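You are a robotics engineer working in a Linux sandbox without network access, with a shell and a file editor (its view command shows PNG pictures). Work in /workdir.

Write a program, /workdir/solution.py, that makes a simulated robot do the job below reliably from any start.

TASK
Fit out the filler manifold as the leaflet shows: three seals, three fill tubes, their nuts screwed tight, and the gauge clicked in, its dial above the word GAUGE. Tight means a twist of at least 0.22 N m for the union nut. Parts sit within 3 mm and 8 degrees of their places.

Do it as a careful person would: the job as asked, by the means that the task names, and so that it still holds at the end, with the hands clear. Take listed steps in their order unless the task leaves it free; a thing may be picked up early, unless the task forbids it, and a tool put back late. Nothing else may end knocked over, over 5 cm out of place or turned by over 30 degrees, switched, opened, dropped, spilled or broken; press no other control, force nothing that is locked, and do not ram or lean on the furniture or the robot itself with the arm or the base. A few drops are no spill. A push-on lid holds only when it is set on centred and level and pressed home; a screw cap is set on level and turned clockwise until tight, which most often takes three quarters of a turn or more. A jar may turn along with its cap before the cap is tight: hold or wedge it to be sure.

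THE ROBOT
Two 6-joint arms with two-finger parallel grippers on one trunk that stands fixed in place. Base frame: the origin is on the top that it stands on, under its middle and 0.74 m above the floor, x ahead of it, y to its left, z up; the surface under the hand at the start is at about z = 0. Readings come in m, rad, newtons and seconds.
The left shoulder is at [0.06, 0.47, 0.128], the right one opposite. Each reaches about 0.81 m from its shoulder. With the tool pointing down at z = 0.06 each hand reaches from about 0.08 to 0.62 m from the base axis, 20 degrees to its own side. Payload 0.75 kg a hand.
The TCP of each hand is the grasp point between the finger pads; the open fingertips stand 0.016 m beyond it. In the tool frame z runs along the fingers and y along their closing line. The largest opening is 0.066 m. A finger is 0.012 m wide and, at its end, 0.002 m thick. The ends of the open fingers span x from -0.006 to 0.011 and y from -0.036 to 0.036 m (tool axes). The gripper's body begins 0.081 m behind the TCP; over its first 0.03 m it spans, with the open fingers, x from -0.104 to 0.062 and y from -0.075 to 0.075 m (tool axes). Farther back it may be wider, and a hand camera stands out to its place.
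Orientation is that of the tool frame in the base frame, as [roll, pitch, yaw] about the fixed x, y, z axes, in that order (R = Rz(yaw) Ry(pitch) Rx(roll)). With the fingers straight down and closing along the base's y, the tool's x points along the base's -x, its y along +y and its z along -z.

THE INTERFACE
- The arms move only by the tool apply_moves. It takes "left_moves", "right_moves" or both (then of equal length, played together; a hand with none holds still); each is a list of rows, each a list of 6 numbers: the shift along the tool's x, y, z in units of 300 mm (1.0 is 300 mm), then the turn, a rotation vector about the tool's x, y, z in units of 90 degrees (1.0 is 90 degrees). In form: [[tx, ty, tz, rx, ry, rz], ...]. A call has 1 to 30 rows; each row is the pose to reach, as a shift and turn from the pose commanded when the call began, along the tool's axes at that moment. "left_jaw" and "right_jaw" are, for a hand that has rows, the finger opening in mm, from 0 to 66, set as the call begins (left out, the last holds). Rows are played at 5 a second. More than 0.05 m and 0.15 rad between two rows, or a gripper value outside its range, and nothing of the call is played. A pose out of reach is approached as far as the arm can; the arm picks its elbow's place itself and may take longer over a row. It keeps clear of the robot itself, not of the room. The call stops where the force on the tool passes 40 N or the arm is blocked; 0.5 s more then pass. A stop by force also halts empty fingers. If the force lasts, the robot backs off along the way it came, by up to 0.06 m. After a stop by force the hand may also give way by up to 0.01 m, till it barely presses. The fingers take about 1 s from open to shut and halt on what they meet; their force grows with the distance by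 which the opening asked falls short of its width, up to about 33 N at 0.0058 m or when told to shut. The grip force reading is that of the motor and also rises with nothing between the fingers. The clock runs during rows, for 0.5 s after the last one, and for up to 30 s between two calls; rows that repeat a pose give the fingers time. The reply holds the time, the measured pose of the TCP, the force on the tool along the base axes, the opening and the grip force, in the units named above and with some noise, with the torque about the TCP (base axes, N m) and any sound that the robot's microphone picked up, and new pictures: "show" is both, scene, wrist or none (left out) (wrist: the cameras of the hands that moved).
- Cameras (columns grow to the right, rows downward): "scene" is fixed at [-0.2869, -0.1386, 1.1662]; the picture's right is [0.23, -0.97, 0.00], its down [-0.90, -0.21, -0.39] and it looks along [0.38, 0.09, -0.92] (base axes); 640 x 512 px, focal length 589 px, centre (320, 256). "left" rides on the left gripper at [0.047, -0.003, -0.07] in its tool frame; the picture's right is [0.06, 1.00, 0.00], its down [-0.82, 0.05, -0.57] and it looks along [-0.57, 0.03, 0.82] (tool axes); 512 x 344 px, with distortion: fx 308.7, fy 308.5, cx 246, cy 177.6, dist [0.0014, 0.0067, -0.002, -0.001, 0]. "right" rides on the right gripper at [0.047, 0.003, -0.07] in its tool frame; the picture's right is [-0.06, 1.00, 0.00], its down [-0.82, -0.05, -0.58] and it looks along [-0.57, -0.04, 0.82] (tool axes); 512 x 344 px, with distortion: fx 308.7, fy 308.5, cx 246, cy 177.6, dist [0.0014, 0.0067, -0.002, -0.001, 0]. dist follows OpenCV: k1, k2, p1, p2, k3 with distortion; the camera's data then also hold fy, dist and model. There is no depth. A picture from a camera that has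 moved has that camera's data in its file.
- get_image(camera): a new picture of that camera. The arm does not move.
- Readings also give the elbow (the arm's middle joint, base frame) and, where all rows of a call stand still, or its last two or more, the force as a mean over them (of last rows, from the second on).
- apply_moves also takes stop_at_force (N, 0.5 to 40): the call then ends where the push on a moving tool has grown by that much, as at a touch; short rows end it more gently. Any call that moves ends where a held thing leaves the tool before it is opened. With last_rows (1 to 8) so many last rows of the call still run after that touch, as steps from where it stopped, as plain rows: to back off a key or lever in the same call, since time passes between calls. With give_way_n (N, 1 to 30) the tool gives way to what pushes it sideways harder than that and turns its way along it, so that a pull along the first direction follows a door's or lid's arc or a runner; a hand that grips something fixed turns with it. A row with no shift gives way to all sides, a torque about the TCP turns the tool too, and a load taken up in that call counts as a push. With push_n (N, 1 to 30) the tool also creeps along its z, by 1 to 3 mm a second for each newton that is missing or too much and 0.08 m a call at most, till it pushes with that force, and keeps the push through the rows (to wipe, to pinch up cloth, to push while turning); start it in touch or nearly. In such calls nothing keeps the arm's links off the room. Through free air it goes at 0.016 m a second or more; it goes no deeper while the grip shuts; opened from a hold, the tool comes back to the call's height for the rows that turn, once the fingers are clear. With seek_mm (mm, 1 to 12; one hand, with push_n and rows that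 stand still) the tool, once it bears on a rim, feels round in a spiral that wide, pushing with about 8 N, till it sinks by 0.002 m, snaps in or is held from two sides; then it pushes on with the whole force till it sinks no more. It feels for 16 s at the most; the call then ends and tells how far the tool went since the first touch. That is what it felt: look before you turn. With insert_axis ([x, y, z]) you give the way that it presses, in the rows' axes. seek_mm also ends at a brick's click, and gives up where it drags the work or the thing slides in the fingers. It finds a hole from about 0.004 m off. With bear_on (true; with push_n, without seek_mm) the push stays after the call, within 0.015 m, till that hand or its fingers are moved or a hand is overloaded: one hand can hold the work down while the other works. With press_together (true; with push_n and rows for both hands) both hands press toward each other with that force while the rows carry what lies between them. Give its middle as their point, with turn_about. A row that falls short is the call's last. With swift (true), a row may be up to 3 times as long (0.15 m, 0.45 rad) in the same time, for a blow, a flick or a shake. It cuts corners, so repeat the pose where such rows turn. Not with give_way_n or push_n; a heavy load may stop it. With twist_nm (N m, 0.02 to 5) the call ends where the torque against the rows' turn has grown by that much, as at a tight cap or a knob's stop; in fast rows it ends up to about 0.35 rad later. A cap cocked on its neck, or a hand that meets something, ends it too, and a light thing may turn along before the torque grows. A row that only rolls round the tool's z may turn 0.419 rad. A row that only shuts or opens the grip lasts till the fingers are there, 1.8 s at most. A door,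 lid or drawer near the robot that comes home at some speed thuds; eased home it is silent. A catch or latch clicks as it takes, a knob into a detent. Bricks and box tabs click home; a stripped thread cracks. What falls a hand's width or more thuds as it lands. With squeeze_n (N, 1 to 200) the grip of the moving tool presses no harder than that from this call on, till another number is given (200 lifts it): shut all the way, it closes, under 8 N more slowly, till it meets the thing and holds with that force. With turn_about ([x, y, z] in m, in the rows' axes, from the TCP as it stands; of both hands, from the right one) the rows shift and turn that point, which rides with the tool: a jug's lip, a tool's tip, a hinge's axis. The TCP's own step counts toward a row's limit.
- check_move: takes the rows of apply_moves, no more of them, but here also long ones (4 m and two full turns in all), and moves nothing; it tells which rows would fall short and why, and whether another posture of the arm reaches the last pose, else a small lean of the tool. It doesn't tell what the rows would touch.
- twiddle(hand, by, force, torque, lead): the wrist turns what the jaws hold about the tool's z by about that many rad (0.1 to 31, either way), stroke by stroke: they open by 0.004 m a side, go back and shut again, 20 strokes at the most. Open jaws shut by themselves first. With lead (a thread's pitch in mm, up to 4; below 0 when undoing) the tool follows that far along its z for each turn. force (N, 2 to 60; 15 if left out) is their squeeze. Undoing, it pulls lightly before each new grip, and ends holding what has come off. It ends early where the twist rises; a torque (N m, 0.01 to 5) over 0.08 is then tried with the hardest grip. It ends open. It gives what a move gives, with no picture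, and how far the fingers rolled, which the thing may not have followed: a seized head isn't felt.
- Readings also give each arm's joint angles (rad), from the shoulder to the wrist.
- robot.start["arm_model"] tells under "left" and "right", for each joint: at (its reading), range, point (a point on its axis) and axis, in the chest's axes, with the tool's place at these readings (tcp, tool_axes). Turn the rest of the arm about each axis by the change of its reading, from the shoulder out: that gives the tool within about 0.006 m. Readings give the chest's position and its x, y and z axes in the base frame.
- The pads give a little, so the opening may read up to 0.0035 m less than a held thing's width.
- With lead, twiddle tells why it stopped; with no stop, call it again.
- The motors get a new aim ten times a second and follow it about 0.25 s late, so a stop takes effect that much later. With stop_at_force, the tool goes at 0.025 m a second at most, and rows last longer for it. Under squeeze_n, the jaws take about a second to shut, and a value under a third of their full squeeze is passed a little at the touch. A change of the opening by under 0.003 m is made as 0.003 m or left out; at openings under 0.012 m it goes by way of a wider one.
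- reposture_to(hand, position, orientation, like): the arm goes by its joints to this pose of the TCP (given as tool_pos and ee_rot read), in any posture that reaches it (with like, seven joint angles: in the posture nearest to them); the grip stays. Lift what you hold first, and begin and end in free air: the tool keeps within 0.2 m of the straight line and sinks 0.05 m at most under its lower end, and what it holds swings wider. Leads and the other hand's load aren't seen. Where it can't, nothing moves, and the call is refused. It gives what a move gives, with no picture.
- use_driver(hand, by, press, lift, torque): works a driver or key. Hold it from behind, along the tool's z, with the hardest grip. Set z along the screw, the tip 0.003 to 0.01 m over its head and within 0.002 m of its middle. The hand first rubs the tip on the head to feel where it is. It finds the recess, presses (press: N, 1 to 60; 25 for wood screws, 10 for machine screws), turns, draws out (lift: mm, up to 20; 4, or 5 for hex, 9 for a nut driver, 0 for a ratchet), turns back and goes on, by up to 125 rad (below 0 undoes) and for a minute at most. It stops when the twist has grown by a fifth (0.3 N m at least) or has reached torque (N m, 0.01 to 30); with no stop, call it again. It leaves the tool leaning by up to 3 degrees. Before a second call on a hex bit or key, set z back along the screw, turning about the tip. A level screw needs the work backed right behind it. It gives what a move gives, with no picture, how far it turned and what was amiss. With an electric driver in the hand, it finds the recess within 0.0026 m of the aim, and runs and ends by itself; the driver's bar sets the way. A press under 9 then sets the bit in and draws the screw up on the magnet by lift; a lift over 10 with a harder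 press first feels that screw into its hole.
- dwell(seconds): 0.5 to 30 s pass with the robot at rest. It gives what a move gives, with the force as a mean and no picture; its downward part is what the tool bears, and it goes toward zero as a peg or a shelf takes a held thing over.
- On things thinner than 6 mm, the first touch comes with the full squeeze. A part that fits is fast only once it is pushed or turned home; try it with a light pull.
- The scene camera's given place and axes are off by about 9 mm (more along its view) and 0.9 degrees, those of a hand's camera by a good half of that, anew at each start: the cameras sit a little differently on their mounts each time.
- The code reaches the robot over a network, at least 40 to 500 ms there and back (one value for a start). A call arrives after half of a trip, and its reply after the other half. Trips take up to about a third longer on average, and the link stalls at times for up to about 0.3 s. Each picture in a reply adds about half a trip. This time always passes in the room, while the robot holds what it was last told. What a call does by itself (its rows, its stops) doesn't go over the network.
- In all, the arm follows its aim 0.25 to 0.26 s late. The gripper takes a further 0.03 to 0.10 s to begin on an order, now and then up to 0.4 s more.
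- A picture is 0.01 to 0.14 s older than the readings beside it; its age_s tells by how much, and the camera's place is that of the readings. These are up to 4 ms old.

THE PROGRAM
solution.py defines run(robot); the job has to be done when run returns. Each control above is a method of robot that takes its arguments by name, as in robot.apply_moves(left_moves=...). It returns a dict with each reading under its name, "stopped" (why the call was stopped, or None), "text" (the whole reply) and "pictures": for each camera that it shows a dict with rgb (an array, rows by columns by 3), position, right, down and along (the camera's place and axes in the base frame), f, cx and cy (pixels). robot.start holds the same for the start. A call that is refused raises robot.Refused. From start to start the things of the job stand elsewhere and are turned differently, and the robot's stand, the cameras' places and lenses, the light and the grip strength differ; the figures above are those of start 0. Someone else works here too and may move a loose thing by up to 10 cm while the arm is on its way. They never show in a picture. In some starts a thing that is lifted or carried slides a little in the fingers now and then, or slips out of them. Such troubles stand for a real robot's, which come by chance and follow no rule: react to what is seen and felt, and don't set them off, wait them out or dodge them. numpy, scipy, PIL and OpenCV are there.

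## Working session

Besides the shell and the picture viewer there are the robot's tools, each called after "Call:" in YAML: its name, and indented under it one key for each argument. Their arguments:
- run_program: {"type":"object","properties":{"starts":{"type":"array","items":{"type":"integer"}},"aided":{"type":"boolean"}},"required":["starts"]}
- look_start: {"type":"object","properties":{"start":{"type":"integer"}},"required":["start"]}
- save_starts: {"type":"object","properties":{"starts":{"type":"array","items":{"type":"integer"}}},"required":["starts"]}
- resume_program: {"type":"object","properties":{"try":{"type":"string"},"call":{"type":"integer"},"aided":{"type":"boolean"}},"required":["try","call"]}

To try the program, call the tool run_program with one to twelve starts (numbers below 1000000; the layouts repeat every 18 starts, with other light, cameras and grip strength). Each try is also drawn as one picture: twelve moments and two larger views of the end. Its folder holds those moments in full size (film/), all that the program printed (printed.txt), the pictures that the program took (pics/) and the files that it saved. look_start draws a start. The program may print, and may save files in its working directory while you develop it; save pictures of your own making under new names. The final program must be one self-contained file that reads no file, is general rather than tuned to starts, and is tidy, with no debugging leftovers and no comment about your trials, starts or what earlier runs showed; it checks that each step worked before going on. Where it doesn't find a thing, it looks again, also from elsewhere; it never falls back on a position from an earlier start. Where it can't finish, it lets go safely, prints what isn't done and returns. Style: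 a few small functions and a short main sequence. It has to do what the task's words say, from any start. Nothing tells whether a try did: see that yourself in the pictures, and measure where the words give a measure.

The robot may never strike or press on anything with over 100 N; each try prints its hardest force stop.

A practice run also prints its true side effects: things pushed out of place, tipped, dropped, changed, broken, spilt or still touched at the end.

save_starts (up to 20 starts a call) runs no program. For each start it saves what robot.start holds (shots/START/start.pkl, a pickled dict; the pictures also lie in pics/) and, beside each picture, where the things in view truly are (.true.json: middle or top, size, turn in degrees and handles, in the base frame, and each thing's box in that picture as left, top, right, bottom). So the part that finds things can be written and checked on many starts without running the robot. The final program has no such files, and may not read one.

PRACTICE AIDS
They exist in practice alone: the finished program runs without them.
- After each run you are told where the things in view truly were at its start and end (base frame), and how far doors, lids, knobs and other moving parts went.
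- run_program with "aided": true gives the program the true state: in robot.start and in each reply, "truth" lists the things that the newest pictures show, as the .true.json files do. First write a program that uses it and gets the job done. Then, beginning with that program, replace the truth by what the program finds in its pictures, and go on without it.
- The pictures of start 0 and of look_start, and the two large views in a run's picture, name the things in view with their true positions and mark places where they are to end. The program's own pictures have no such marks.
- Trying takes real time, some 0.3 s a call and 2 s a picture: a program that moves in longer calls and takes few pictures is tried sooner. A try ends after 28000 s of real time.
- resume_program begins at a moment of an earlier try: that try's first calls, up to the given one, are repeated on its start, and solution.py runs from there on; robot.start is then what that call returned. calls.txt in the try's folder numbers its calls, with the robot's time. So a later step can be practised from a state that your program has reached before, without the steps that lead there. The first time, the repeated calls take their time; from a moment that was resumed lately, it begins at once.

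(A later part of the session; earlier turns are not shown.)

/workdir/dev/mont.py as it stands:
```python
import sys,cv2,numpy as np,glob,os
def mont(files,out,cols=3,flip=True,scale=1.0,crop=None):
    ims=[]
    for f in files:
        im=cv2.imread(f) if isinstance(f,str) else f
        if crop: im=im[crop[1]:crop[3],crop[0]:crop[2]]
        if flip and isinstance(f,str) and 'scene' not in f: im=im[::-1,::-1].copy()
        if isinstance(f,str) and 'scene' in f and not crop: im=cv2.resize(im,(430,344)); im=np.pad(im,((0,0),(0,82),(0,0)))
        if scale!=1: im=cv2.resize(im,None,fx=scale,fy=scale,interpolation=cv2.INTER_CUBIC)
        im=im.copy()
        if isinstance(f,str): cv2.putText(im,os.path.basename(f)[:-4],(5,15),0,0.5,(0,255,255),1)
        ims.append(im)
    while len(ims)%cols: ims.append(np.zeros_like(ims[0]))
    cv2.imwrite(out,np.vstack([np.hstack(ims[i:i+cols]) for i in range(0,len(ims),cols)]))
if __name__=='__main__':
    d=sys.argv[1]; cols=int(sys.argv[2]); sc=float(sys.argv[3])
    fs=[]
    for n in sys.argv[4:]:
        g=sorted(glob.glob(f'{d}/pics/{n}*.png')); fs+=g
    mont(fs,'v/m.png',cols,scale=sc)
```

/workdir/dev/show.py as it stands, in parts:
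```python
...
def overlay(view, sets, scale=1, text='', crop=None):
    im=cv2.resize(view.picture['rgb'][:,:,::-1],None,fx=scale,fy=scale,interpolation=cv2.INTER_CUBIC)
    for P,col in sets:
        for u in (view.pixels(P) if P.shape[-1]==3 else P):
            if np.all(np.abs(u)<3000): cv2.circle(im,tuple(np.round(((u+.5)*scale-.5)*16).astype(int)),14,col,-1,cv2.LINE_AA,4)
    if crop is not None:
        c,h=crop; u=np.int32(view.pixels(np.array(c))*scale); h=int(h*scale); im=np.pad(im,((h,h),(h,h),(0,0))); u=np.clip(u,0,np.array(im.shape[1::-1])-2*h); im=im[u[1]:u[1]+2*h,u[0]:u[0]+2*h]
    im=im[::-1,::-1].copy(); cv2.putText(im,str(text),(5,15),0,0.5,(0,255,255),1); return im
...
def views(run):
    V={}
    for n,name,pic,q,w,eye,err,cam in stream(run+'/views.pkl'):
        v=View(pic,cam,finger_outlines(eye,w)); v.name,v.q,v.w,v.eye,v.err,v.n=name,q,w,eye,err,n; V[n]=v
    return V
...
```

```bash
cd /workdir; cat src/e_calib.py src/f_survey.py src/g_handle.py
```

```text
# ---------------------------------------------------------------- calibration

class Station:
    """What is known of the bench: the two arms, where the fixtures stand and where the parts lie."""

    def __init__(self, robot):
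        self.left, self.right = self.arms = Arm(robot, 'left'), Arm(robot, 'right')
        self.manifold = None
        self.fixtures = [box((-2000, 2000), (-2000, 2000), (0, 245)), box((480, 900), (-2000, 2000), (0, 2000))]
        self.parts = []

    def other(self, arm):
        return self.left if arm is self.right else self.right

    def solids(self, arm, but=None, other_arm=True):
        parts = [solid for part in self.parts if part is not but for solid in part.solids()]
        return ROBOT_SOLIDS + self.fixtures + parts + (self.other(arm).solids() if other_arm else [])

    def go(self, arm, q, **options):
        arm.travel(q, self.solids(arm), **options)

    def look(self, arm, q, **options):
        self.go(arm, q, rest=2, show='wrist', **options)
        return arm.view()

    def take_turn(self, arm):
        """Puts the other arm out of the way."""
        idle = self.other(arm)
        rest = idle.joints(pose((0.27, 0.47 * idle.side, 0.34), tool_axes(np.pi, -0.1)))
        if norm(idle.q - rest) > 0.3:
            self.go(idle, rest)


def viewpoints(arm, solids, targets, ranges, yaws, pitches, margin=0.025):
    """Reachable, free joint readings at which the hand camera has a target just beyond the fingertips."""
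    choice = grid(np.arange(len(targets)), ranges, yaws, pitches)
    axes = tool_axes(choice[:, 2], choice[:, 3])
    sight = np.array([0, 0, 0.035]) - arm.eye[:3, 3]
    spot = arm.eye[:3, 3] + choice[:, 1:2] * sight / norm(sight)
    q = arm.joints(pose(np.array(targets)[choice[:, 0].astype(int)] - np.einsum('nij,nj->ni', axes, spot), axes))
    q = q[arm.slack(q) > 0.04]
    return q[arm.clearance(q, solids) > margin]


def calibrate_eye(arm):
    """Finds where the hand camera sits relative to the fingers, from their outlines at several openings."""
    sights = []
    for opening in (0.044, 0.022, OPEN):
        arm.hold(6, jaw=opening, show='wrist')
        edges = finger_edges(arm.width)
        sights.append((View(arm.reply['pictures'][arm.name], arm.eye), lambda eye, edges=edges: edges))
    shifts = MM * grid(np.arange(-18, 19, 1.2), np.arange(-14, 15, 1.2), np.arange(-18, 19, 2.4))
    support = sum(edge_support(view, model(None), pose(), pose(shifts)) for view, model in sights)
    fingers, share, _ = fit_edges(sights, pose(shifts[np.argmax(support)]), [0.01] * 3 + [0.005] * 3, (6, 4, 2.5))
    note('eye', arm.name, share, to_twist(fingers) / MM)
    if share > 0.5:
        arm.eye = inv(fingers) @ arm.eye
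    return share > 0.5


def solve_errors(station):
    """Fits both arms' errors and the manifold's place to all sightings of it."""
    count = len(ERROR_SPREAD)

    def residuals(x):
        parts = [x[3:]]
        for arm, errors in zip(station.arms, x[3:].reshape(2, count) * ERROR_SPREAD):
            if arm.sightings:
                q, seen, weight = map(np.array, zip(*arm.sightings))
                twist = to_twist(inv(true_pose(q, arm.side, errors) @ arm.eye @ seen) @ flat_pose(*x[:3]))
                parts.append(np.einsum('nij,nj->ni', weight, twist).ravel())
        return np.concatenate(parts)

    x = np.r_[to_twist(station.manifold)[[0, 1, 5]], *[arm.errors / ERROR_SPREAD for arm in station.arms]]
    result = least_squares(residuals, x, loss='soft_l1', f_scale=3, x_scale='jac', max_nfev=25)
    station.manifold = flat_pose(*result.x[:3])
    station.left.errors, station.right.errors = result.x[3:].reshape(2, count) * ERROR_SPREAD
    note('solve', result.x[:3], 'rms', np.sqrt(np.mean(result.fun[2 * count:] ** 2)), abs(result.fun[2 * count:]).max())


def match_manifold(view, guess, span):
    """Fits the manifold to a picture in which it may lie up to span radians off its guess."""
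    edges = manifold_edges(view.eye_in(guess))
    steps = np.arange(-span, span + 1e-6, 0.009)
    turns = view.camera @ pose(axes=rot(grid(steps, steps, steps[::2]))) @ inv(view.camera)
    start = turns[np.argmax(edge_support(view, edges[::3], guess, turns @ guess))] @ guess
    spread = [0.03] * 3 + [0.1] * 3
    T = fit_edges([(view, manifold_edges)], start, spread, (12, 8, 5))[0]
    across = edges[np.abs(edges[:, 4]) < 0.9]
    slides = T @ pose(np.outer(np.arange(-0.05, 0.05, MM), Y))
    T, share, covariance = fit_edges([(view, manifold_edges)], slides[np.argmax(edge_support(view, across, T, slides))], spread, (6, 4, 2.5))
    return T, min(share, 0.1 + fit_edges([(view, lambda eye: across)], T, [1e-6] * 6, [2.5])[1]), covariance


def sight_manifold(station, arm, view):
    """Adds what this picture shows of the manifold to the calibration; says whether it showed it."""
    fits = []
    if station.manifold is not None:
        fits.append(match_manifold(view, station.manifold, 0.12 if len(arm.sightings) < 4 else 0.036))
    if not arm.sightings:
        guesses = search(view, MANIFOLD_MARKS, 0.004, np.arange(-180, 180, 3) * DEG, 0.6, 2)
        fits += [match_manifold(view, guess, 0.045) for guess in guesses]
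    T, share, covariance = max(fits, key=lambda fit: fit[1], default=(None, 0, None))
    note('sight', arm.name, len(fits), share, None if T is None else to_twist(T) / MM)
    if share < 0.68 or np.sum(view.shows(apply(T, MANIFOLD_EDGES[:, :3]))) < 50:
        return False
    covariance = 4 * covariance + np.diag([0.25 * MM] * 3 + [0.06 * DEG] * 3) ** 2
    arm.sightings.append((arm.q, inv(view.camera) @ T, np.linalg.cholesky(inv(covariance)).T))
    arm.pictures.append(view.picture)
    if station.manifold is None:
        station.manifold = flat_pose(*to_twist(T)[[0, 1, 5]])
    solve_errors(station)
    return True


def find_manifold(station, arm):
    """Looks along the bench from above until the hand camera is calibrated and has seen the manifold."""
    eye_known = False
    for x, y, yaw in ((0.17, 0.05, 60), (0.08, 0.05, 70), (0.25, 0.1, 50), (0.15, -0.05, 80), (0.15, 0.15, 40)):
        middle = (x, -0.03 + y * arm.side, 0.14) if station.manifold is None else station.manifold[:3, 3] + (x - 0.17, y * arm.side - 0.07, 0.14)
        options = viewpoints(arm, station.solids(arm), [middle], (0.33, 0.3), -arm.side * DEG * (yaw + np.array([0, 15, -15, 30, -30])), DEG * np.array([45, 35, 55]))
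        if len(options):
            station.look(arm, options[0])
            eye_known = eye_known or calibrate_eye(arm)
            if eye_known and sight_manifold(station, arm, arm.view()):
                return
    raise Trouble(f'the {arm.name} hand camera did not find the manifold')


def error_slopes(arm, q):
    """How the tool's pose at q, in steps of what can be seen, changes with each of the arm's errors."""
    base = inv(arm.tool(q))
    slopes = [to_twist(base @ true_pose(q, arm.side, arm.errors + step)) / 0.01 for step in 0.01 * np.diag(ERROR_SPREAD)]
    return np.stack(slopes, -1) / np.repeat([0.3 * MM, 0.12 * DEG], 3)[:, None]


def calibrate(station, arm, wanted=11):
    """Views the manifold from the postures about which the arm's calibration is least sure."""
    station.take_turn(arm)
    find_manifold(station, arm)
    tried = [arm.q]
    while len(arm.sightings) < wanted and len(tried) < 2 * wanted:
        floor = 235 if len(arm.sightings) < 4 else 180
        station.fixtures = placed(station.manifold, [box((-900, 900), (-900, 900), (0, floor)), box((170, 900), (-900, 900), (0, 270)), WALL])
        targets = apply(station.manifold, MM * grid([0], [-110, -40, 40], [137]))
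        q = viewpoints(arm, station.solids(arm), targets, (0.17, 0.22, 0.3), np.arange(0, 360, 25) * DEG, np.array([-10, 5, 20, 40, 60]) * DEG)
        known = error_slopes(arm, np.array(tried)).reshape(-1, len(ERROR_SPREAD))
        slopes = error_slopes(arm, q)
        doubt = np.einsum('nij,jk,nik->n', slopes, inv(known.T @ known + np.eye(len(ERROR_SPREAD))), slopes)
        pull = 1.5 if len(arm.sightings) < 3 else 0.12
        best = q[np.argmax(np.log(doubt) - pull * norm(q - arm.q))]
        tried.append(best)
        with contextlib.suppress(Trouble):
            sight_manifold(station, arm, station.look(arm, best))
    if len(arm.sightings) < wanted - 3:
        raise Trouble(f'the {arm.name} arm could not be calibrated')


# ---------------------------------------------------------------- finding things

NEEDED = ((SEAL, 3), (NUT, 3), (GAUGE, 1))


def find_fixture(model, views, known):
    """The pose of a fixture that agrees best with all the pictures together, or None."""
    views = [view.without(known) for view in views]
    guesses = np.array([T for view in views for T in search(view, model.marks, model.step, model.yaws, 0.62, 12)])
    if not len(guesses):
        return None
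    scores = np.array([view.agreement(model.marks, guesses).mean(-1) for view in views])
    for best in np.argsort(-(np.maximum(scores - 0.4, 0) ** 3).sum(0))[:12:3]:
        good = [(views[i], model.edges) for i in np.argsort(-scores[:, best])[:6] if scores[i, best] > 0.55]
        T, share, covariance = fit_edges(good, guesses[best], [0.01, 0.02, MM, 1e-4, 1e-4, 0.06], (12, 8, 4, 2.5))
        score = max(view.agreement(model.marks, T).mean() for view, _ in good)
        note('fixture', model.name, len(good), share, score, to_twist(T) / MM, np.sqrt(np.diag(covariance))[:2] / MM)
        if share > 0.6 and score > 0.66 and covariance[0, 0] + covariance[1, 1] < (3 * MM) ** 2:
            return T
    return None


def find_parts(model, view, fixtures):
    """Poses of the parts of one kind that this picture shows lying on the bench."""
    found, lean = [], 0.08 if model is GAUGE else 0.01
    for guess in search(view, model.marks, model.step, model.yaws, 0.68, 6):
        T, share, _ = fit_edges([(view, model.edges)], guess, [4 * MM, 4 * MM, 1.5 * MM, lean, lean, 0.1], (5, 3, 2.5))
        clear = in_sight(view.camera[:3, 3], apply(T, model.marks[:2, :3]), fixtures).all()
        if share > 0.6 and view.agreement(model.marks, T).mean() > 0.68 and clear:
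            found.append(T)
    return found


def note_parts(station, view):
    """Adds the loose parts that a picture shows and that are not known yet."""
    for model, _ in NEEDED:
        for T in find_parts(model, view, placed(station.manifold, MANIFOLD_SOLIDS)):
            if all(norm(part.pose[:3, 3] - T[:3, 3]) > 0.02 for part in station.parts):
                station.parts.append(Part(model, T))


def sweep(station, views, near=None):
    """Yields new views of the bench, each of what has been seen least so far."""
    cells = apply(station.manifold, grid(np.arange(-0.27, 0.33, 0.025), np.arange(-0.55, 0.5, 0.025), [0.01]))
    hiding = placed(station.manifold, MANIFOLD_SOLIDS) + ROBOT_SOLIDS[1:]
    cells = cells[distance(cells, hiding) > 0.01]
    worth = np.ones(len(cells)) if near is None else 0.02 + np.exp(-(norm(cells - near) / 0.12) ** 2)
    arm, views = station.right, list(views)
    for _ in range(16):
        for view in views:
            close = view.shows(cells) & (norm(cells - view.camera[:3, 3]) < 0.55)
            worth[close] *= np.where(in_sight(view.camera[:3, 3], cells[close], hiding), 0.25, 0.7)
        choices = []
        for other in station.arms:
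            targets = cells[np.random.default_rng(len(views)).choice(len(cells), 14, p=worth / worth.sum())]
            q = viewpoints(other, station.solids(other, other_arm=False), targets, (0.33, 0.42), FULL_TURN[::6], np.array([0, 25, 45]) * DEG)
            local = apply(inv(other.tool(q) @ other.eye), cells)
            frame = View(other.pictures[0], pose(), finger_outlines(other.eye, OPEN))
            gain = (frame.shows(local) & (norm(local) < 0.5)) @ worth / (1 + 0.12 * norm(q - other.q)) * (1 if other is arm else 0.7)
            choices += [(gain.max(), other, q[np.argmax(gain)])] if len(q) else []
        _, arm, q = max(choices, key=lambda choice: choice[0])
        station.take_turn(arm)
        views = [station.look(arm, q, jaw=OPEN)]
        yield views[0]


def survey(station):
    """Finds the rack, the stand, the leaflet and the loose parts, and from then on plans round them."""
    views = [View(picture, arm.tool(q) @ arm.eye, finger_outlines(arm.eye, OPEN))
             for arm in station.arms for picture, (q, _, _) in zip(arm.pictures, arm.sightings)]
    for view in views:
        note_parts(station, view)
    found, known = {}, placed(station.manifold, MANIFOLD_SOLIDS + [WALL])
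    for view in sweep(station, views):
        note_parts(station, view)
        views = views[-11:] + [view]
        for model in (LEAFLET, RACK, STAND):
            masked = known + ROBOT_SOLIDS[1:] + [solid for part in station.parts for solid in part.solids()]
            if model.name not in found and search(view.without(masked), model.marks, model.step, model.yaws, 0.64, 1):
                T = find_fixture(model, views, masked)
                if T is not None:
                    found[model.name] = T
                    known = known + placed(T, model.solids)
        note('survey', list(found), [part.model.name for part in station.parts])
        if len(found) == 3 and all(sum(part.model is model for part in station.parts) >= count for model, count in NEEDED):
            break
    if RACK.name not in found or LEAFLET.name not in found:
        raise Trouble('the tube rack or the leaflet was not found')
    station.fixtures = known
    station.stand = found.get(STAND.name)
    station.parts += [Part(TUBE, found[RACK.name] @ pose(hole)) for hole in RACK_HOLES]


# ---------------------------------------------------------------- handling parts

PAD = MM * np.array([3, 0, 12])
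TIP_CORNERS = FINGER_OUTLINE[1:3]


def upright_grip(pitch, lowest):
    """The tool's pose on an upright round part: pads on its axis, fingertips down to the given height."""
    axes = tool_axes(0, pitch)
    drop = ((TIP_CORNERS - PAD) @ np.swapaxes(axes, -1, -2))[..., 2].min(-1)
    return pose((lowest - drop)[..., None] * Z - axes @ PAD, axes)


def raised(T, height):
    return pose(height * Z) @ T


def merit(station, arm, tools, heights, width, but, load=NO_BALLS):
    """How good each tool pose is for going straight up and down: free of things and within reach."""
    worst = np.full(len(tools), 0.0)
    table, *solids = station.solids(arm, but, other_arm=False)
    for height in heights:
        q = arm.joints(raised(tools, height))
        score = np.where(arm.slack(q) > 0.02, np.minimum(arm.slack(q) - 0.25, 0) * 2, -np.inf)
        ok = np.isfinite(score + worst)
        room = arm.clearance(q[ok], solids + placed(pose(-0.015 * Z), [table]), width, load)
        score[ok] += np.where(room > 0.003, np.minimum(room - 0.015, 0) * 60, -np.inf)
        worst = np.minimum(worst, score)
    return worst


def in_hand(arm, model, held, spread=(3 * MM, 1.5 * MM, 3 * MM, 0.03, 0.1, 0.02)):
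    """Measures the pose of the held part in the tool's frame from the newest picture."""
    view = arm.view()
    T, share, covariance = fit_edges([(view, model.edges)], arm.tool() @ held, spread, (12, 8, 4, 2.5))
    note('in hand', share, to_twist(inv(held) @ inv(arm.tool()) @ T) / MM, np.sqrt(np.diag(covariance)) / MM, 'w', arm.width)
    return inv(arm.tool()) @ T, share


# How each round part is held: fingertip height, width, squeeze, how far it is lifted and lowered, tool pitches.
Hold = collections.namedtuple('Hold', 'lowest width squeeze rise drop pitches balls')
HOLDS = {
    'seal': Hold(3 * MM, 0.024, 6, 0.035, 0.025, [0, 12, -12, 24, -24, 34], [(0, 0, 5, 12)]),
    'nut': Hold(5 * MM, 0.04, 20, 0.045, 0.055, [0, 12, -12, 24, -24, 34], [(0, 0, 15, 20)]),
    'tube': Hold(0.142, 0.012, 200, 0.065, 0.15, [0, 15, 25, 35, 45, 55, 65], [(0, 0, z, 7) for z in range(5, 140, 15)]),
}
SPINS = pose(axes=rot(FULL_TURN[::2, None] * Z))
GAP = 0.016


def load_balls(hold, held):
    balls = MM * np.array(hold.balls)
    return np.c_[apply(held, balls[:, :3]), balls[:, 3]]


def plan_carry(station, part, goal, arms):
    """The best arm and tool poses for taking an upright part and for setting it at the goal, or None."""
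    hold, best = HOLDS[part.model.name], (-np.inf, None)
    for arm, pitch in itertools.product(arms, hold.pitches):
        grips = SPINS @ upright_grip(pitch * DEG, hold.lowest)
        takes, puts = pose(part.pose[:3, 3]) @ grips, pose(goal) @ grips
        first = merit(station, arm, takes, (0, 0.02, hold.rise), hold.width + GAP, part)
        if first.max() - abs(pitch) / 60 > best[0]:
            second = merit(station, arm, puts, (0, hold.drop / 2, hold.drop), hold.width + GAP, part)
            total = first[:, None] + second - abs(pitch) / 60 - 0.04 * norm(arm.joints(takes)[:, None] - arm.joints(puts))
            i, j = np.unravel_index(np.argmax(total), total.shape)
            if total[i, j] > best[0]:
                best = total[i, j], (arm, takes[i], puts[j])
    note('plan', part.model.name, best[0], best[1] and (best[1][0].name, best[1][0].joints(best[1][1]), best[1][0].joints(best[1][2]), np.arccos(-best[1][1][2, 2]) / DEG))
    return best[1]
```

```bash
cd /workdir; for f in dev/hook.py dev/exp.py dev/build.sh dev/n.sh dev/show.py dev/sv.py dev/x2.py dev/x3.py dev/x4.py dev/x5.py dev/x6.py dev/x7.py; do echo "#### $f"; cat $f; done; ls runs
```

```text
#### dev/hook.py
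# ---- development harness
import pickle, sys, time, os, traceback
np.set_printoptions(precision=3, suppress=True, linewidth=200)
_log = open('notes.txt', 'w') if __name__ != 'lib' else sys.stdout
ROBOT = [None]
def note(*a):
    a = [round(float(x), 4) if isinstance(x, (float, np.floating)) else x for x in a]
    print('[%s]' % (ROBOT[0].n if ROBOT[0] else ''), *a, file=_log, flush=True)
class Proxy:
    def __init__(s, robot, n=0):
        s.robot, s.n, s.start, s.Refused = robot, n, robot.start, robot.Refused
    def __getattr__(s, name):
        if name.startswith('__'): raise AttributeError(name)
        def call(**kw):
            r = getattr(s.robot, name)(**kw); s.n += 1
            if r.get('truth'): s.truth = r['truth']
            extra = [l for l in r['text'].split('\n') if not l.startswith(('t:', 'left', 'right', 'chest', 'stops so far'))]
            if extra or r['stopped']: note(name, 'TEXT', extra, r['stopped'])
            with open('calls.pkl', 'ab') as f: pickle.dump((s.n, name, kw, r), f)
            return r
        return call
VIEWS = []
_view = Arm.view
def _logged_view(self):
    v = _view(self)
    with open('views.pkl', 'ab') as f: pickle.dump((ROBOT[0].n, self.name, v.picture, self.q, self.width, self.eye, self.errors, v.camera), f)
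    return v
Arm.view = _logged_view
def freeze(x):
    if isinstance(x, Model): return {'__model': x.name}
    if isinstance(x, (list, tuple)): return type(x)(freeze(y) for y in x)
    if type(x).__name__ in ('Arm', 'Station', 'Part'): return {'__cls': type(x).__name__, **{k: freeze(v) for k, v in vars(x).items() if k not in ('robot', 'reply', 'left', 'right')}}
    return x
def thaw(x, robot):
    if isinstance(x, dict) and '__model' in x: return [m for m in (SEAL, NUT, TUBE, GAUGE) if m.name == x['__model']][0]
    if isinstance(x, (list, tuple)): return type(x)(thaw(y, robot) for y in x)
    if isinstance(x, dict) and '__cls' in x:
        o = object.__new__(globals()[x['__cls']]); vars(o).update({k: thaw(v, robot) for k, v in x.items() if k != '__cls'})
        if x['__cls'] == 'Arm': o.robot = robot; o.reply = robot.start if robot else None; vars(o).pop('lag', 0); '011' in CK[0] and o.forget_aim()
        if x['__cls'] == 'Station': o.left, o.right = o.arms
        return o
    return x
def checkpoint(station, name):
    pickle.dump((ROBOT[0].n, freeze(station)), open(name + '.ck', 'wb')); note('CHECKPOINT', name)
CK = ['']
def restore(robot, path):
    CK[0] = path
    n, s = pickle.load(open(path, 'rb'))
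    if robot: robot.n = n
    return thaw(s, robot)
def harness(main):
    def run(robot):
        ROBOT[0] = robot = Proxy(robot); t = time.time()
        try: main(robot)
        except Exception: note(traceback.format_exc()); print(traceback.format_exc()[-160:])
        note('real', time.time() - t, 'cpu', time.process_time())
    return run
#### dev/exp.py
def log(arm, tag, goal=None, point=0 * X):
    r = arm.reply; h = arm.name
    note(tag, 'miss', (apply(inv(ST[0].manifold) @ arm.tool(), point[None])[0] if goal is None else arm.miss(goal, point)) / MM, 'turn', '' if goal is None else (turn_of(arm.tool() @ inv(goal)) / DEG).round(1), 'lag', ((arm.aim - arm.q) / MM).round(0), 'F', r.get(h + '_mean force', r[h + '_ft_force']), 'w', arm.width, r[h + '_grip_force'], 't', r['t'])
def truth(name):
    return [(np.round((np.array(t['centre']) - ORIGIN) / MM).astype(int).tolist(), t['tilt'], t['yaw']) for t in ROBOT[0].truth if t['name'] == name]
ST = [None]; ORIGIN = np.array([0.21, -0.01, 0])
def raw(arm, rows, **options):
    arm.read(arm.robot.apply_moves(**{arm.name + '_moves': np.array(rows, float).tolist()}, **options))
def down_axis(arm):
    d = (inv(chain(arm.q, arm.side)[0]) @ chain(arm.joints(raised(arm.tool(), -0.005)), arm.side)[0])[:3, 3]
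    return (d / norm(d)).tolist()
def fine(arm, goal, point=0 * X, within=0.5 * MM, tries=8):
    for k in range(tries):
        arm.nudge(goal, point)
        if norm(arm.miss(goal, point) * [1, 1, 0.3]) < within: break
    log(arm, 'fine %d' % k, goal, point)
def xpick(st, part, goal, arms=None):
    hold = HOLDS[part.model.name]
    arm, take, put = plan_carry(st, part, goal, arms or st.arms)
    st.take_turn(arm)
    grip = inv(pose(part.pose[:3, 3])) @ take
    view = st.look(arm, arm.joints(raised(take, 0.035)), jaw=hold.width + GAP)
    T, share, cov = fit_edges([(view, part.model.edges)], pose(part.pose[:3, 3]), [4 * MM, 4 * MM, 1.5 * MM, 0.005, 0.005, 1e-3], (14, 8, 4, 2.5))
    note('refit', share, (T[:3, 3] - part.pose[:3, 3]) / MM, np.sqrt(np.diag(cov)) / MM)
    part.pose = pose(T[:3, 3]); take = part.pose @ grip
    for h in (0.015, 0.006):
        arm.glide(raised(take, h))
    arm.settle(take, within=0.7 * MM)
    arm.hold(8, jaw=0, squeeze_n=hold.squeeze); log(arm, 'shut', take)
    held = inv(arm.tool()) @ part.pose
    arm.glide(raised(take, hold.rise), rest=2, show='wrist'); log(arm, 'lift', raised(take, hold.rise))
    return arm, held, put @ inv(grip)

def on_manifold(st, view, spot):
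    shift = np.r_[spot, 0, 0, 0, 0]
    T = st.manifold @ pose(spot)
    F, share, cov = fit_edges([(view, lambda eye: manifold_edges(eye + spot) - shift)], T, [1.5 * MM, 1.5 * MM, 2.5 * MM, 0.01, 0.01, 0.01], (8, 4, 2.5))
    note('manifold', share, to_twist(inv(T) @ F) / MM, np.sqrt(np.diag(cov))[:3] / MM)
    return T @ inv(F)
#### dev/build.sh
#!/bin/bash
cd /workdir; cat src/*.py dev/hook.py > dev/lib.py; cat dev/lib.py dev/exp.py dev/$1.py > solution.py; python3 -m py_compile solution.py && wc -l solution.py
#### dev/n.sh
#!/bin/bash
# compact notes: n.sh RUN [exclude regex]
grep -v -E "${2:-XXXX}" runs/$1*/notes.txt -h | sed -E 's/([0-9]\.[0-9][0-9])[0-9]+/\1/g; s/ +/ /g; s/array//g; s/np.float64//g' | cut -c1-${3:-200}
#### dev/show.py
import sys; sys.path.insert(0,'dev')
from lib import *
from mont import mont
def overlay(view, sets, scale=1, text='', crop=None):
    im=cv2.resize(view.picture['rgb'][:,:,::-1],None,fx=scale,fy=scale,interpolation=cv2.INTER_CUBIC)
    for P,col in sets:
        for u in (view.pixels(P) if P.shape[-1]==3 else P):
            if np.all(np.abs(u)<3000): cv2.circle(im,tuple(np.round(((u+.5)*scale-.5)*16).astype(int)),14,col,-1,cv2.LINE_AA,4)
    if crop is not None:
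        c,h=crop; u=np.int32(view.pixels(np.array(c))*scale); h=int(h*scale); im=np.pad(im,((h,h),(h,h),(0,0))); u=np.clip(u,0,np.array(im.shape[1::-1])-2*h); im=im[u[1]:u[1]+2*h,u[0]:u[0]+2*h]
    im=im[::-1,::-1].copy(); cv2.putText(im,str(text),(5,15),0,0.5,(0,255,255),1); return im
def stream(f):
    out=[]
    with open(f,'rb') as h:
        while True:
            try: out.append(pickle.load(h))
            except EOFError: return out
def views(run):
    V={}
    for n,name,pic,q,w,eye,err,cam in stream(run+'/views.pkl'):
        v=View(pic,cam,finger_outlines(eye,w)); v.name,v.q,v.w,v.eye,v.err,v.n=name,q,w,eye,err,n; V[n]=v
    return V
R_,G_,B_,Y_=(0,0,255),(0,255,0),(255,100,0),(0,255,255)
#### dev/sv.py
import sys; sys.path.insert(0,'dev')
from show import *
V=views(sys.argv[1]); ns=[int(a) for a in sys.argv[4:]] or list(V)
print(list(V)); mont([overlay(V[n],[],1,n) for n in ns],'v/m.png',int(sys.argv[2]),scale=float(sys.argv[3]))
#### dev/x2.py
@harness
def run(robot):
    ST[0] = st = restore(robot, '../011_start0/survey.ck')
    st.parts = [p for p in st.parts if p.pose[1, 3] < 0.5]
    seals = sorted([p for p in st.parts if p.model is SEAL], key=lambda p: p.pose[1, 3])
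    for part, k in zip(seals, (2, 1, 0)):
        port = apply(st.manifold, PORTS)[k]
        arm, held, goal = xpick(st, part, port)
        held, share = in_hand(arm, SEAL, held)
        st.parts.remove(part)
        put = goal @ inv(held)
        st.look(arm, arm.joints(raised(put, 0.02)))
        held, share = in_hand(arm, SEAL, held); put = goal @ inv(held); p = held[:3, 3]
        on_manifold(st, arm.view(), PORTS[k])
        arm.glide(raised(put, 0.008))
        for off in ((0, 0, 0), (1.5, 0, 0), (0, 1.5, 0), (0, 0, 0)):
            aim = pose(np.array(off) * MM) @ put
            arm.settle(raised(aim, 0.003), p)
            arm.nudge(raised(aim, -0.002), p, push=2, show='wrist'); log(arm, 'touch', put, p)
            fix = on_manifold(st, arm.view(), PORTS[k]); h2, _ = in_hand(arm, SEAL, held); note('   SEAL AT', to_twist(inv(goal) @ fix @ arm.tool() @ h2) / MM, 'true', truth('tube seal'))
        arm.nudge(raised(aim, -0.002), p, push=10, show='wrist'); log(arm, 'press', put, p)
        fix = on_manifold(st, arm.view(), PORTS[k]); h2, _ = in_hand(arm, SEAL, held); note('   SEAL AT', to_twist(inv(goal) @ fix @ arm.tool() @ h2) / MM, 'true', truth('tube seal'))
        arm.nudge(arm.tool(), p, push=1); log(arm, 'ease', put, p)
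        arm.hold(5, jaw=0.034); log(arm, 'open', put, p)
        arm.glide(raised(put, 0.03), rest=2, show='wrist'); view = arm.view(); log(arm, 'up', raised(put, 0.03))
        T, share, cov = fit_edges([(view, SEAL.edges)], goal, [3 * MM] * 3 + [0.1, 0.1, 1e-3], (12, 8, 4, 2.5))
        note('seal', share, to_twist(inv(goal) @ on_manifold(st, view, PORTS[k]) @ T) / MM, truth('tube seal'))
    checkpoint(st, 'seals')
#### dev/x3.py
@harness
def run(robot):
    ST[0] = st = restore(robot, '../011_start0/survey.ck')
    st.parts = [p for p in st.parts if p.pose[1, 3] < 0.5]
    P = apply(st.manifold, PORTS) + 0.06 * Z
    arm = st.right
    st.take_turn(arm)
    st.go(arm, arm.joints(pose(P[2], tool_axes(90 * DEG, 0))))
    arm.hold(20)
    for size, rows, opt in ((0.1, 1, {}), (0.4, 1, {}), (1, 1, {}), (3, 1, {}), (3, 5, {}), (3, 15, {}), (-3, 1, dict(stop_at_force=30)), (-10, 1, {})):
        d = []
        for k in range(10):
            q = arm.q
            arm.send(arm.aim + np.outer(np.arange(1, rows + 1) / rows, [size * MM, 0, 0, 0, 0, 0]), **opt)
            d.append((arm.q - q) / MM)
        d = np.array(d)
        note(size, rows, opt, 'mean', d.mean(0).round(1), 'std', d.std(0).round(1), 'j6', d[:, 5].round(0))
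#### dev/x4.py
@harness
def run(robot):
    ST[0] = st = restore(robot, '../018_start0/seals.ck')
    tubes = sorted([p for p in st.parts if p.model is TUBE], key=lambda p: -p.pose[0, 3])
    ports = apply(st.manifold, PORTS)
    st.parts += [Part(SEAL, pose(p - 0.002 * Z)) for p in ports]
    for part, k, pitches in zip(tubes, (2, 1, 0), ([55, 65], [0, 15], [0])):
        HOLDS['tube'] = HOLDS['tube']._replace(pitches=pitches, lowest=0.143)
        arm, held, goal = xpick(st, part, ports[k] - 0.128 * Z, [st.left])
        arm.view(); note(truth('fill tube'))
        st.parts.remove(part); arm.load = load_balls(HOLDS['tube'], held)
        put = goal @ inv(held); p = held[:3, 3]
        st.look(arm, arm.joints(raised(put, 0.136 + 0.015))); log(arm, 'over', raised(put, 0.151), p); note(truth('fill tube'))
        arm.settle(raised(put, 0.136 + 0.004), p)
        arm.hold(1, show='wrist'); arm.view(); note(truth('fill tube'))
        for h in (0.133, 0.128):
            arm.nudge(raised(put, h), p, push=1, show='wrist'); arm.view(); log(arm, 'in', raised(put, h), p)
        note(truth('fill tube'))
        for h in (0.118, 0.1, 0.07, 0.04, 0.015, 0):
            arm.glide(raised(put, h), step=0.006, push=1); log(arm, 'down', raised(put, h), p)
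            if arm.miss(raised(put, h), p)[2] > 0.008: raise Trouble('stuck')
        arm.hold(5, jaw=0.028, show='wrist'); arm.view(); arm.load = NO_BALLS
        arm.glide(raised(put, 0.04), rest=2, show='wrist'); view = arm.view(); log(arm, 'up', raised(put, 0.04))
        note(truth('fill tube'), truth('tube seal'))
        st.parts.append(Part(TUBE, goal))
        checkpoint(st, 'tube%d' % k)
#### dev/x5.py
@harness
def run(robot):
    global PAD
    ST[0] = st = restore(robot, '../019_start0/tube0.ck')
    nuts = sorted([p for p in st.parts if p.model is NUT], key=lambda p: p.pose[1, 3])
    ports = apply(st.manifold, PORTS)
    PAD = MM * np.array([1, 0, 12])
    for part, k in zip(nuts, (2, 1, 0)):
        st.parts = [p for p in st.parts if norm(p.pose[:2, 3] - ports[k][:2]) > 0.01]
        arm, held, goal = xpick(st, part, ports[k] - 0.004 * Z)
        held2, share = in_hand(arm, NUT, held)
        st.parts.remove(part); arm.load = load_balls(HOLDS['nut'], held)
        st.parts.append(Part(TUBE, pose(ports[k] - 0.1265 * Z)))
        put = goal @ inv(held); p = held[:3, 3] + 0.02 * held[:3, 2]
        st.look(arm, arm.joints(raised(put, 0.058))); log(arm, 'over', raised(put, 0.058), p); note(truth('union nut'))
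        in_hand(arm, NUT, held)
        arm.glide(raised(put, 0.035)); arm.glide(raised(put, 0.028))
        arm.settle(raised(put, 0.027), p); arm.hold(1, show='wrist'); arm.view()
        for h in (0.018, 0.008, 0, -0.004):
            arm.glide(raised(put, h), step=0.005, push=2, show='wrist'); arm.view(); log(arm, 'down', raised(put, h), p); note(truth('union nut'))
        arm.glide(arm.tool(), push=0)
        arm.hold(5, jaw=0.052, show='wrist'); arm.view(); arm.load = NO_BALLS; note(truth('union nut'))
        arm.glide(raised(put, 0.05), rest=2, show='wrist'); view = arm.view(); log(arm, 'up', raised(put, 0.05))
        st.parts.append(Part(NUT, goal))
        checkpoint(st, 'nut%d' % k)
        if k == 2:
            take = pose(ports[k] - 0.002 * Z) @ inv(goal) @ put
            arm.glide(raised(take, 0.01)); arm.settle(take); log(arm, 'take', take); note(arm.q)
            for _ in range(3):
                arm.read(robot.twiddle(hand=arm.name, by=6.0, force=15, torque=0.3, lead=1.5)); log(arm, 'twiddle', take); note(arm.q, arm.reply[arm.name + '_wrist_torque'])
                arm.hold(1, show='wrist'); arm.view(); log(arm, 'hold', take); note(truth('union nut'))
            return
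#### dev/x6.py
@harness
def run(robot):
    ST[0] = st = restore(robot, '../020_start0/nut2.ck'); robot.n = 331
    arm = st.right; arm.read(robot.start); arm.forget_aim()
    def roll(by, rest=0, **o):
        n = int(abs(by) / 0.4) + 1
        arm.send(arm.aim + np.outer(np.r_[np.arange(1, n + 1) / n, [1] * rest], [0, 0, 0, 0, 0, by]), **o)
    def show(tag):
        note(tag, 'q6', arm.q[5], 'lag6', (arm.aim - arm.q)[5] / MM, 'T', arm.reply['right_wrist_torque'][2], 'z', arm.tool()[2, 3] / MM)
    arm.hold(4, jaw=0.052)
    roll(-2.0); roll(-1.9, 2); show('back')
    arm.hold(8, jaw=0, squeeze_n=200); show('shut')
    for k in range(70):
        tq = abs(arm.reply['right_wrist_torque'][2])
        roll(0.15 if tq < 0.13 else 0.04, 1); show('turn')
        if tq > 1.2 or arm.q[5] > 2.9: break
    arm.hold(1, show='wrist'); note(truth('union nut'))
#### dev/x7.py
GAUGE_TIP = MM * np.array([54, 0, 12])
def stood(tip, back):
    return pose(tip, rot(np.multiply.outer(back, Z)) @ rot(Y * np.pi / 2)) @ pose(-GAUGE_TIP)
@harness
def run(robot):
    global PAD
    ST[0] = st = restore(robot, '../020_start0/nut2.ck')
    note([a.errors / MM for a in st.arms])
    part = [p for p in st.parts if p.model is GAUGE][0]; arm = st.right
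    note('gauge', to_twist(part.pose) / MM, 'stand', to_twist(st.stand) / MM)
    hole = apply(st.stand, MM * np.array([[0, 0, 30.6]]))[0]
    PAD = MM * np.array([2, 0, 5])
    best = (-np.inf,)
    for pitch in (10, 17, 24, 30, 36):
        grip = upright_grip(pitch * DEG, 4 * MM)
        first = merit(st, arm, (part.pose @ grip)[None], (0, 0.02, 0.05), OPEN, part)[0]
        puts = stood(hole - 0.015 * Z, FULL_TURN) @ grip
        second = merit(st, arm, puts, (0, 0.02, 0.04), OPEN, part)
        note(pitch, first, second.max(), FULL_TURN[np.argmax(second)] / DEG, np.isfinite(second).sum())
        if first + second.max() + pitch / 60 > best[0]: best = (first + second.max() + pitch / 60, grip, FULL_TURN[np.argmax(second)])
    _, grip, back = best
    for h in (0.06, 0.03):
        view = st.look(arm, arm.joints(raised(part.pose @ grip, h)), jaw=OPEN)
        T, share, cov = fit_edges([(view, GAUGE.edges)], part.pose, [4 * MM, 4 * MM, 1.5 * MM, 0.01, 0.08, 0.1], (14, 8, 4, 2.5))
        note('refit', share, to_twist(inv(part.pose) @ T) / MM, np.sqrt(np.diag(cov)) / MM); part.pose = T
    take = part.pose @ grip
    arm.glide(raised(take, 0.012)); arm.settle(take, within=0.7 * MM)
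    arm.hold(8, jaw=0, squeeze_n=200); log(arm, 'shut', take)
    held = inv(arm.tool()) @ part.pose
    arm.glide(raised(take, 0.05), rest=2, show='wrist'); log(arm, 'lift', raised(take, 0.05)); note(truth('pressure gauge'))
    held, _ = in_hand(arm, GAUGE, held, [2 * MM, 2 * MM, 1.5 * MM, 0.01, 0.03, 0.1])
    st.parts.remove(part)
    balls = MM * np.array([(0, 0, 12, 27), (32, 0, 12, 10), (48, 0, 12, 6)]); arm.load = np.c_[apply(held, balls[:, :3]), balls[:, 3]]
    goal = stood(hole - 0.015 * Z, back); put = goal @ inv(held); p = apply(held, GAUGE_TIP[None])[0]
    st.fixtures = st.fixtures
    st.look(arm, arm.joints(raised(put, 0.04))); log(arm, 'over', raised(put, 0.04), p); note(truth('pressure gauge'), 'want', (apply(arm.tool() @ held, MM * np.array([[14.5, 0, 12]]))[0] - ORIGIN) / MM)
    in_hand(arm, GAUGE, held, [2 * MM, 2 * MM, 1.5 * MM, 0.01, 0.03, 0.1])
    arm.glide(raised(put, 0.025)); arm.settle(raised(put, 0.019), p, within=0.7 * MM)
    for h in (0.012, 0.005, 0, -0.003):
        arm.glide(raised(put, h), step=0.005, push=0.5, show='wrist'); arm.view(); log(arm, 'down', raised(put, h), p); note(truth('pressure gauge'))
    checkpoint(st, 'standing')
    arm.hold(6, jaw=OPEN, show='wrist'); arm.view(); arm.load = NO_BALLS; note(truth('pressure gauge'))
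    arm.glide(raised(arm.tool() @ pose(-0.03 * Z), 0.02), rest=2, show='wrist'); arm.view(); note(truth('pressure gauge'))
    st.parts.append(Part(GAUGE, goal)); st.back = back
    checkpoint(st, 'stood')
002_start13
003_start0
004_start0
004_start6
004_start7
007_start0
008_start9
009_start0
009_start13
009_start5
009_start9
010_start0
010_start13
010_start9
011_start0
011_start9
012_start0
013_start0
014_start0
015_start0
016_start0
017_start0
018_start0
019_start0
020_start0
021_start0
022_start0
023_start0
```

View /workdir/start0/pics/000_scene.png

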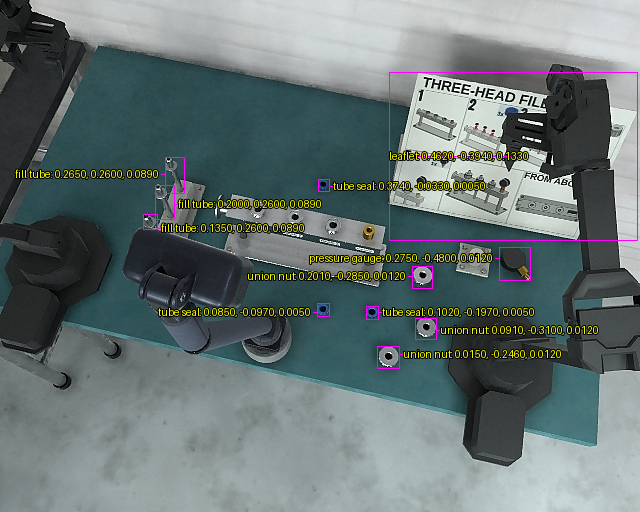

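```bash
cd /workdir; ls v | head -50; ls runs/023_start0 runs/023_start0/film; dev/n.sh 023; cat shots/0/pics/*scene*.true.json | head -c 3000
```

```text
a.png
b.png
m.png
m1.png
m2.png
sc0.png
sc1.png
sc2.png
runs/023_start0:
calls.pkl
calls.txt
film
film.png
notes.txt
pics
printed.txt
solution.py
standing.ck
views.pkl

runs/023_start0/film:
00_539s.png
01_539s.png
02_568s.png
03_568s.png
04_568s.png
05_568s.png
06_599s.png
07_599s.png
08_599s.png
09_599s.png
10_626s.png
11_626s.png
[275] [([-10.73, 7.30, -2.51, 13.45 , -17.69, 29.74, 0.13 , -0.00, 1.40, -0.64, 0.33, -0.46 , 0.38, -3.28, -5.54, 0. , 0.21, 0.14, 0.26, 0.25, 2.89,
 -0.29]), ([ 11.03, -0.76, 16.02, -15.00, -57.11, -7.99, -0.02, -4.12, 3.93 , 3.05, -0.33, 0.46 , 0.46, 0.45, -0.68, -0. , -0.01, 0.10, 0.83, -2.59, 2.11,
 -0.08 ])]
[275] gauge [ 295.19 -470.14 0.70 -11.96 26.58 -2324.79] stand [ 279.00 -389.17 -0.24 -0. -0.00 -1565.36]
[275] 10 0.0 -0.09 -65.0 14
[275] 17 0.0 -0.00 -65.0 29
[275] 24 -inf 0.0 -110.0 35
[275] 30 -inf 0.0 -110.0 42
[275] 36 -inf 0.0 -110.0 49
[276] refit 0.75 [ -0.86 -0.57 -1.72 2.65 0.97 -21.63] [ 0.24 0.18 0.35 9.40 14.21 2.65]
[277] refit 0.79 [ 0.49 -0.40 0.19 4.42 -7.62 -6.11] [ 0.17 0.15 0.23 8.69 10.82 2.81]
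[284] settle 6 [0.30 0.05 0.53]
[285] shut miss [0.51 0.06 0.54] turn [-0.1 0.7 -0.4] lag [-3. -9. -5. -1. -0. -0.] F [-0.3, 0.68, 0.04] w 0.04 33.2 t 605.1
[286] lift miss [0.67 0.92 1.09 ] turn [ 0.1 -0.2 0.1] lag [ 1. -18. -14. 1. 3. -2.] F [0.27, -0.68, -8.18] w 0.04 33.5 t 607.3
[286] [([65, -470, 62], 89, 136.0)]
[286] in hand 0.90 [-0.78 0.34 -0.40 3.05 45.23 5.86] [ 0.26 0.14 0.14 8.47 16.20 2.99] w 0.04
[288] over miss [ 1.16 -2.57 -2.07] turn [-0.3 -0.2 -0.2] lag [ 1. -3. -12. 10. 8. -1.] F [-6.46, 2.26, 0.38] w 0.04 32.4 t 614.1
[288] [([63, -384, 92], 3, -156.0)] want [ 70.00 -381.51 92.77]
[288] in hand 0.85 [-0.16 -0.02 -0.25 1.58 19.53 5.10] [ 0.20 0.15 0.13 8.78 13.56 2.81] w 0.04
[290] settle 1 [-0.27 0.12 -0.28]
[291] down miss [0.26 0.30 3.36 ] turn [ 0.6 0.1 -0.3] lag [ 5. 3. -1. -9. -16. -4.] F [-3.8, -0.8, 14.4] w 0.04 32.5 t 618.1
[291] [([62, -383, 69], 2, -156.0)]
[292] down miss [-1.46 3.56 9.69] turn [ 1.4 1.1 -0.1] lag [ 0. 10. 5. -17. -41. -20.] F [-3.1, -2.5, 28.6] w 0.04 32.8 t 619.9
[292] [([61, -381, 69], 5, -156.0)]
[293] down miss [ 0.65 7.77 12.55] turn [ 2.3 -0. -0. ] lag [-11. 16. 4. -32. -44. -2.] F [1.3, 0.1, 31.2] w 0.04 32.2 t 621.6
[293] [([62, -378, 69], 8, -156.0)]
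[294] down miss [ 3.25 9.76 13.81] turn [ 3. -0.9 -0. ] lag [-13. 16. -3. -41. -46. 12.] F [-5.0, 5.3, 31.6] w 0.04 31.8 t 623.5
[294] [([64, -377, 69], 9, -156.0)]
[294] CHECKPOINT standing
[295] Traceback (most recent call last):
 File "solution.py", line 1124, in run
 try: main(robot)
 ~~~~^^^^^^^
 File "solution.py", line 1208, in run
 arm.hold(6, jaw=OPEN, show='wrist'); arm.view(); arm.load = NO_BALLS; note(truth('pressure gauge'))
 ~~~~~~~~^^^^^^^^^^^^^^^^^^^^^^^^^^^
 File "solution.py", line 309, in hold
 self.send(np.tile(self.aim, (rows, 1)), **options)
 ~~~~~~~~~^^^^^^^^^^^^^^^^^^^^^^^^^^^^^^^^^^^^^^^^^
 File "solution.py", line 281, in send
 raise Trouble(f"the {self.name} arm was held up: {self.reply['stopped'] or 'out of reach'}")
<run_path>.Trouble: the right arm was held up: out of reach

[295] real 57.85 cpu 1.24
{"time_s": 0.0, "things": [{"name": "tube seal", "centre": [0.374, -0.033, 0.005], "size": [0.024, 0.024, 0.01], "yaw": 160.0, "tilt": 0, "foot_top_z": [0.0, 0.01], "box": [318, 179, 329, 191]}, {"name": "fill tube", "centre": [0.135, 0.26, 0.089], "size": [0.024, 0.024, 0.165], "yaw": -90.0, "tilt": 0, "foot_top_z": [0.006, 0.171], "box": [143, 214, 157, 229]}, {"name": "tube seal", "centre": [0.085, -0.097, 0.005], "size": [0.024, 0.024, 0.01], "yaw": 148.0, "tilt": 0, "foot_top_z": [0.0, 0.01], "box": [317, 303, 329, 316]}, {"name": "fill tube", "centre": [0.2, 0.26, 0.089], "size": [0.024, 0.024, 0.165], "yaw": -90.0, "tilt": 0, "foot_top_z": [0.006, 0.171], "box": [155, 185, 174, 219]}, {"name": "tube seal", "centre": [0.102, -0.197, 0.005], "size": [0.024, 0.024, 0.01], "yaw": 59.0, "tilt": 0, "foot_top_z": [0.0, 0.01], "box": [366, 306, 378, 319]}, {"name": "fill tube", "centre": [0.265, 0.26, 0.089], "size": [0.024, 0.024, 0.165], "yaw":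 -90.0, "tilt": 0, "foot_top_z": [0.006, 0.171], "box": [165, 157, 184, 193]}, {"name": "union nut", "centre": [0.091, -0.31, 0.012], "size": [0.04, 0.04, 0.024], "yaw": -39.0, "tilt": 0, "foot_top_z": [0.0, 0.024], "box": [415, 318, 436, 339]}, {"name": "union nut", "centre": [0.201, -0.285, 0.012], "size": [0.04, 0.04, 0.024], "yaw": -139.0, "tilt": 0, "foot_top_z": [0.0, 0.024], "box": [412, 266, 432, 288]}, {"name": "union nut", "centre": [0.015, -0.246, 0.012], "size": [0.04, 0.04, 0.024], "yaw": 47.0, "tilt": 0, "foot_top_z": [0.0, 0.024], "box": [377, 346, 399, 368]}, {"name": "pressure gauge", "centre": [0.275, -0.48, 0.012], "size": [0.05, 0.024, 0.079], "yaw": 135.0, "tilt": 90, "foot_top_z": [0.0, 0.024], "box": [499, 247, 530, 280]}, {"name": "leaflet", "centre": [0.462, -0.394, 0.133], "size": [0.42, 0.193, 0.265], "yaw": -89.0, "tilt": 0, "foot_top_z": [0.0, 0.265], "box": [389, 72, 637, 240]}]}
```

```bash
cd /workdir; python3 - <<'E'
import sys; sys.path.insert(0,'dev')
from show import *
V=views('runs/011_start0')
print(list(V))
ims=[overlay(V[n],[],1,n) for n in list(V)[-8:]]
mont(ims,'v/m.png',3,scale=0.9)
E
```

```text
[2, 5, 6, 7, 9, 10, 12, 13, 16, 17, 18, 19, 21, 25, 28, 29, 30, 33, 35, 37, 39, 41, 42, 43, 44, 47, 50, 51, 54]
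```

View /workdir/v/m.png

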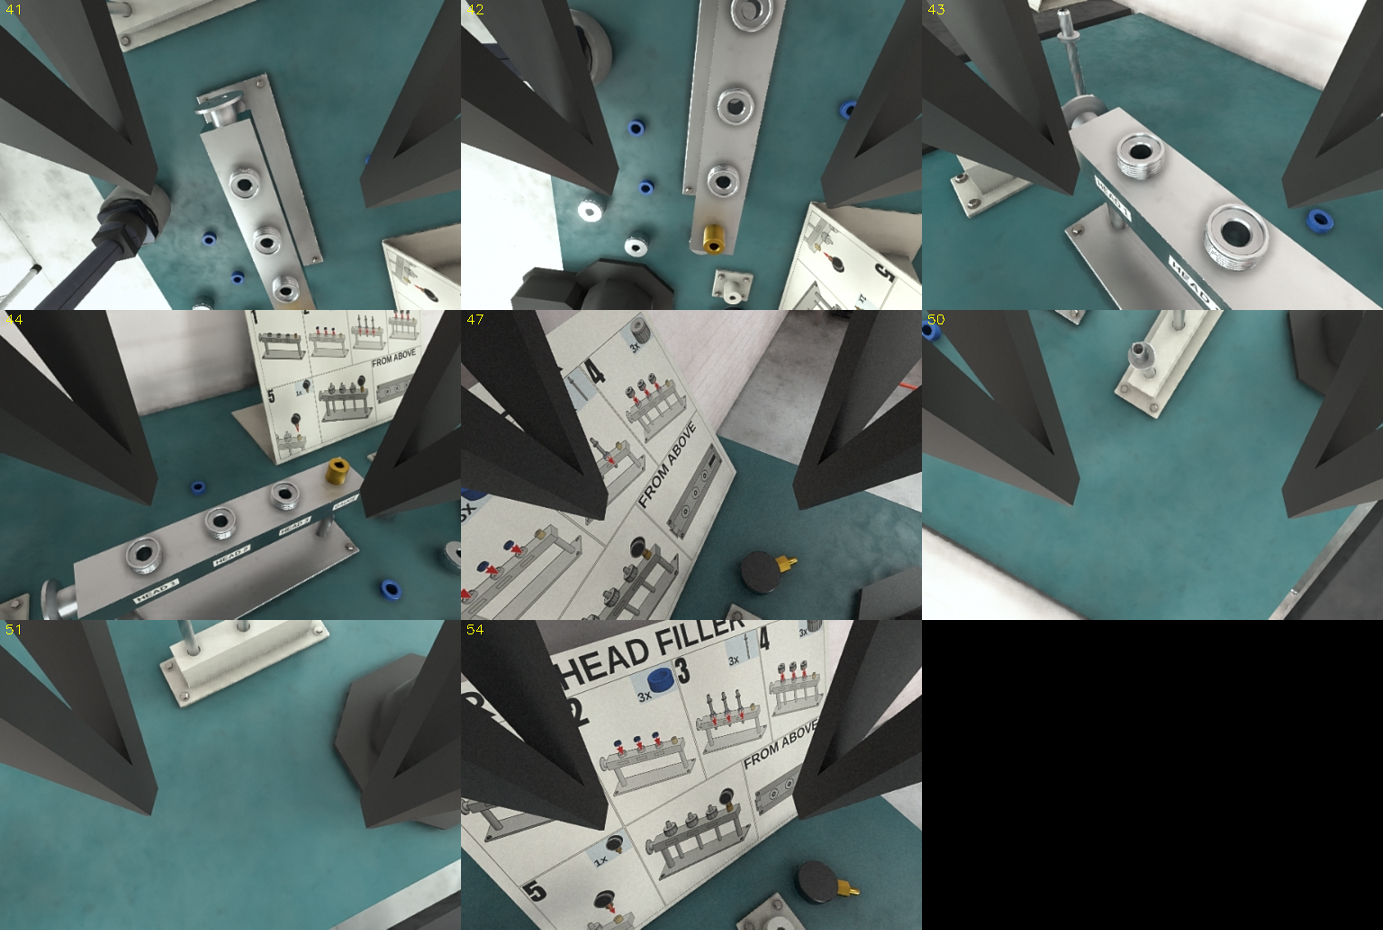

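```bash
cd /workdir; python3 - <<'E'
import sys; sys.path.insert(0,'dev')
from show import *
V=views('runs/019_start0')
print(list(V))
ns=list(V)
ims=[overlay(V[n],[],1,n)[:, 96:416] for n in ns if n in (ns[0],ns[1],ns[2],ns[3],ns[7],ns[8],ns[9],ns[10],ns[11],ns[15],ns[16],ns[17],ns[18],ns[19],ns[23])]
mont(ims,'v/m.png',5,scale=1.1)
E
```

```text
[173, 178, 179, 188, 189, 190, 197, 198, 201, 208, 209, 218, 219, 220, 227, 228, 229, 234, 235, 241, 242, 243, 250, 251]
```

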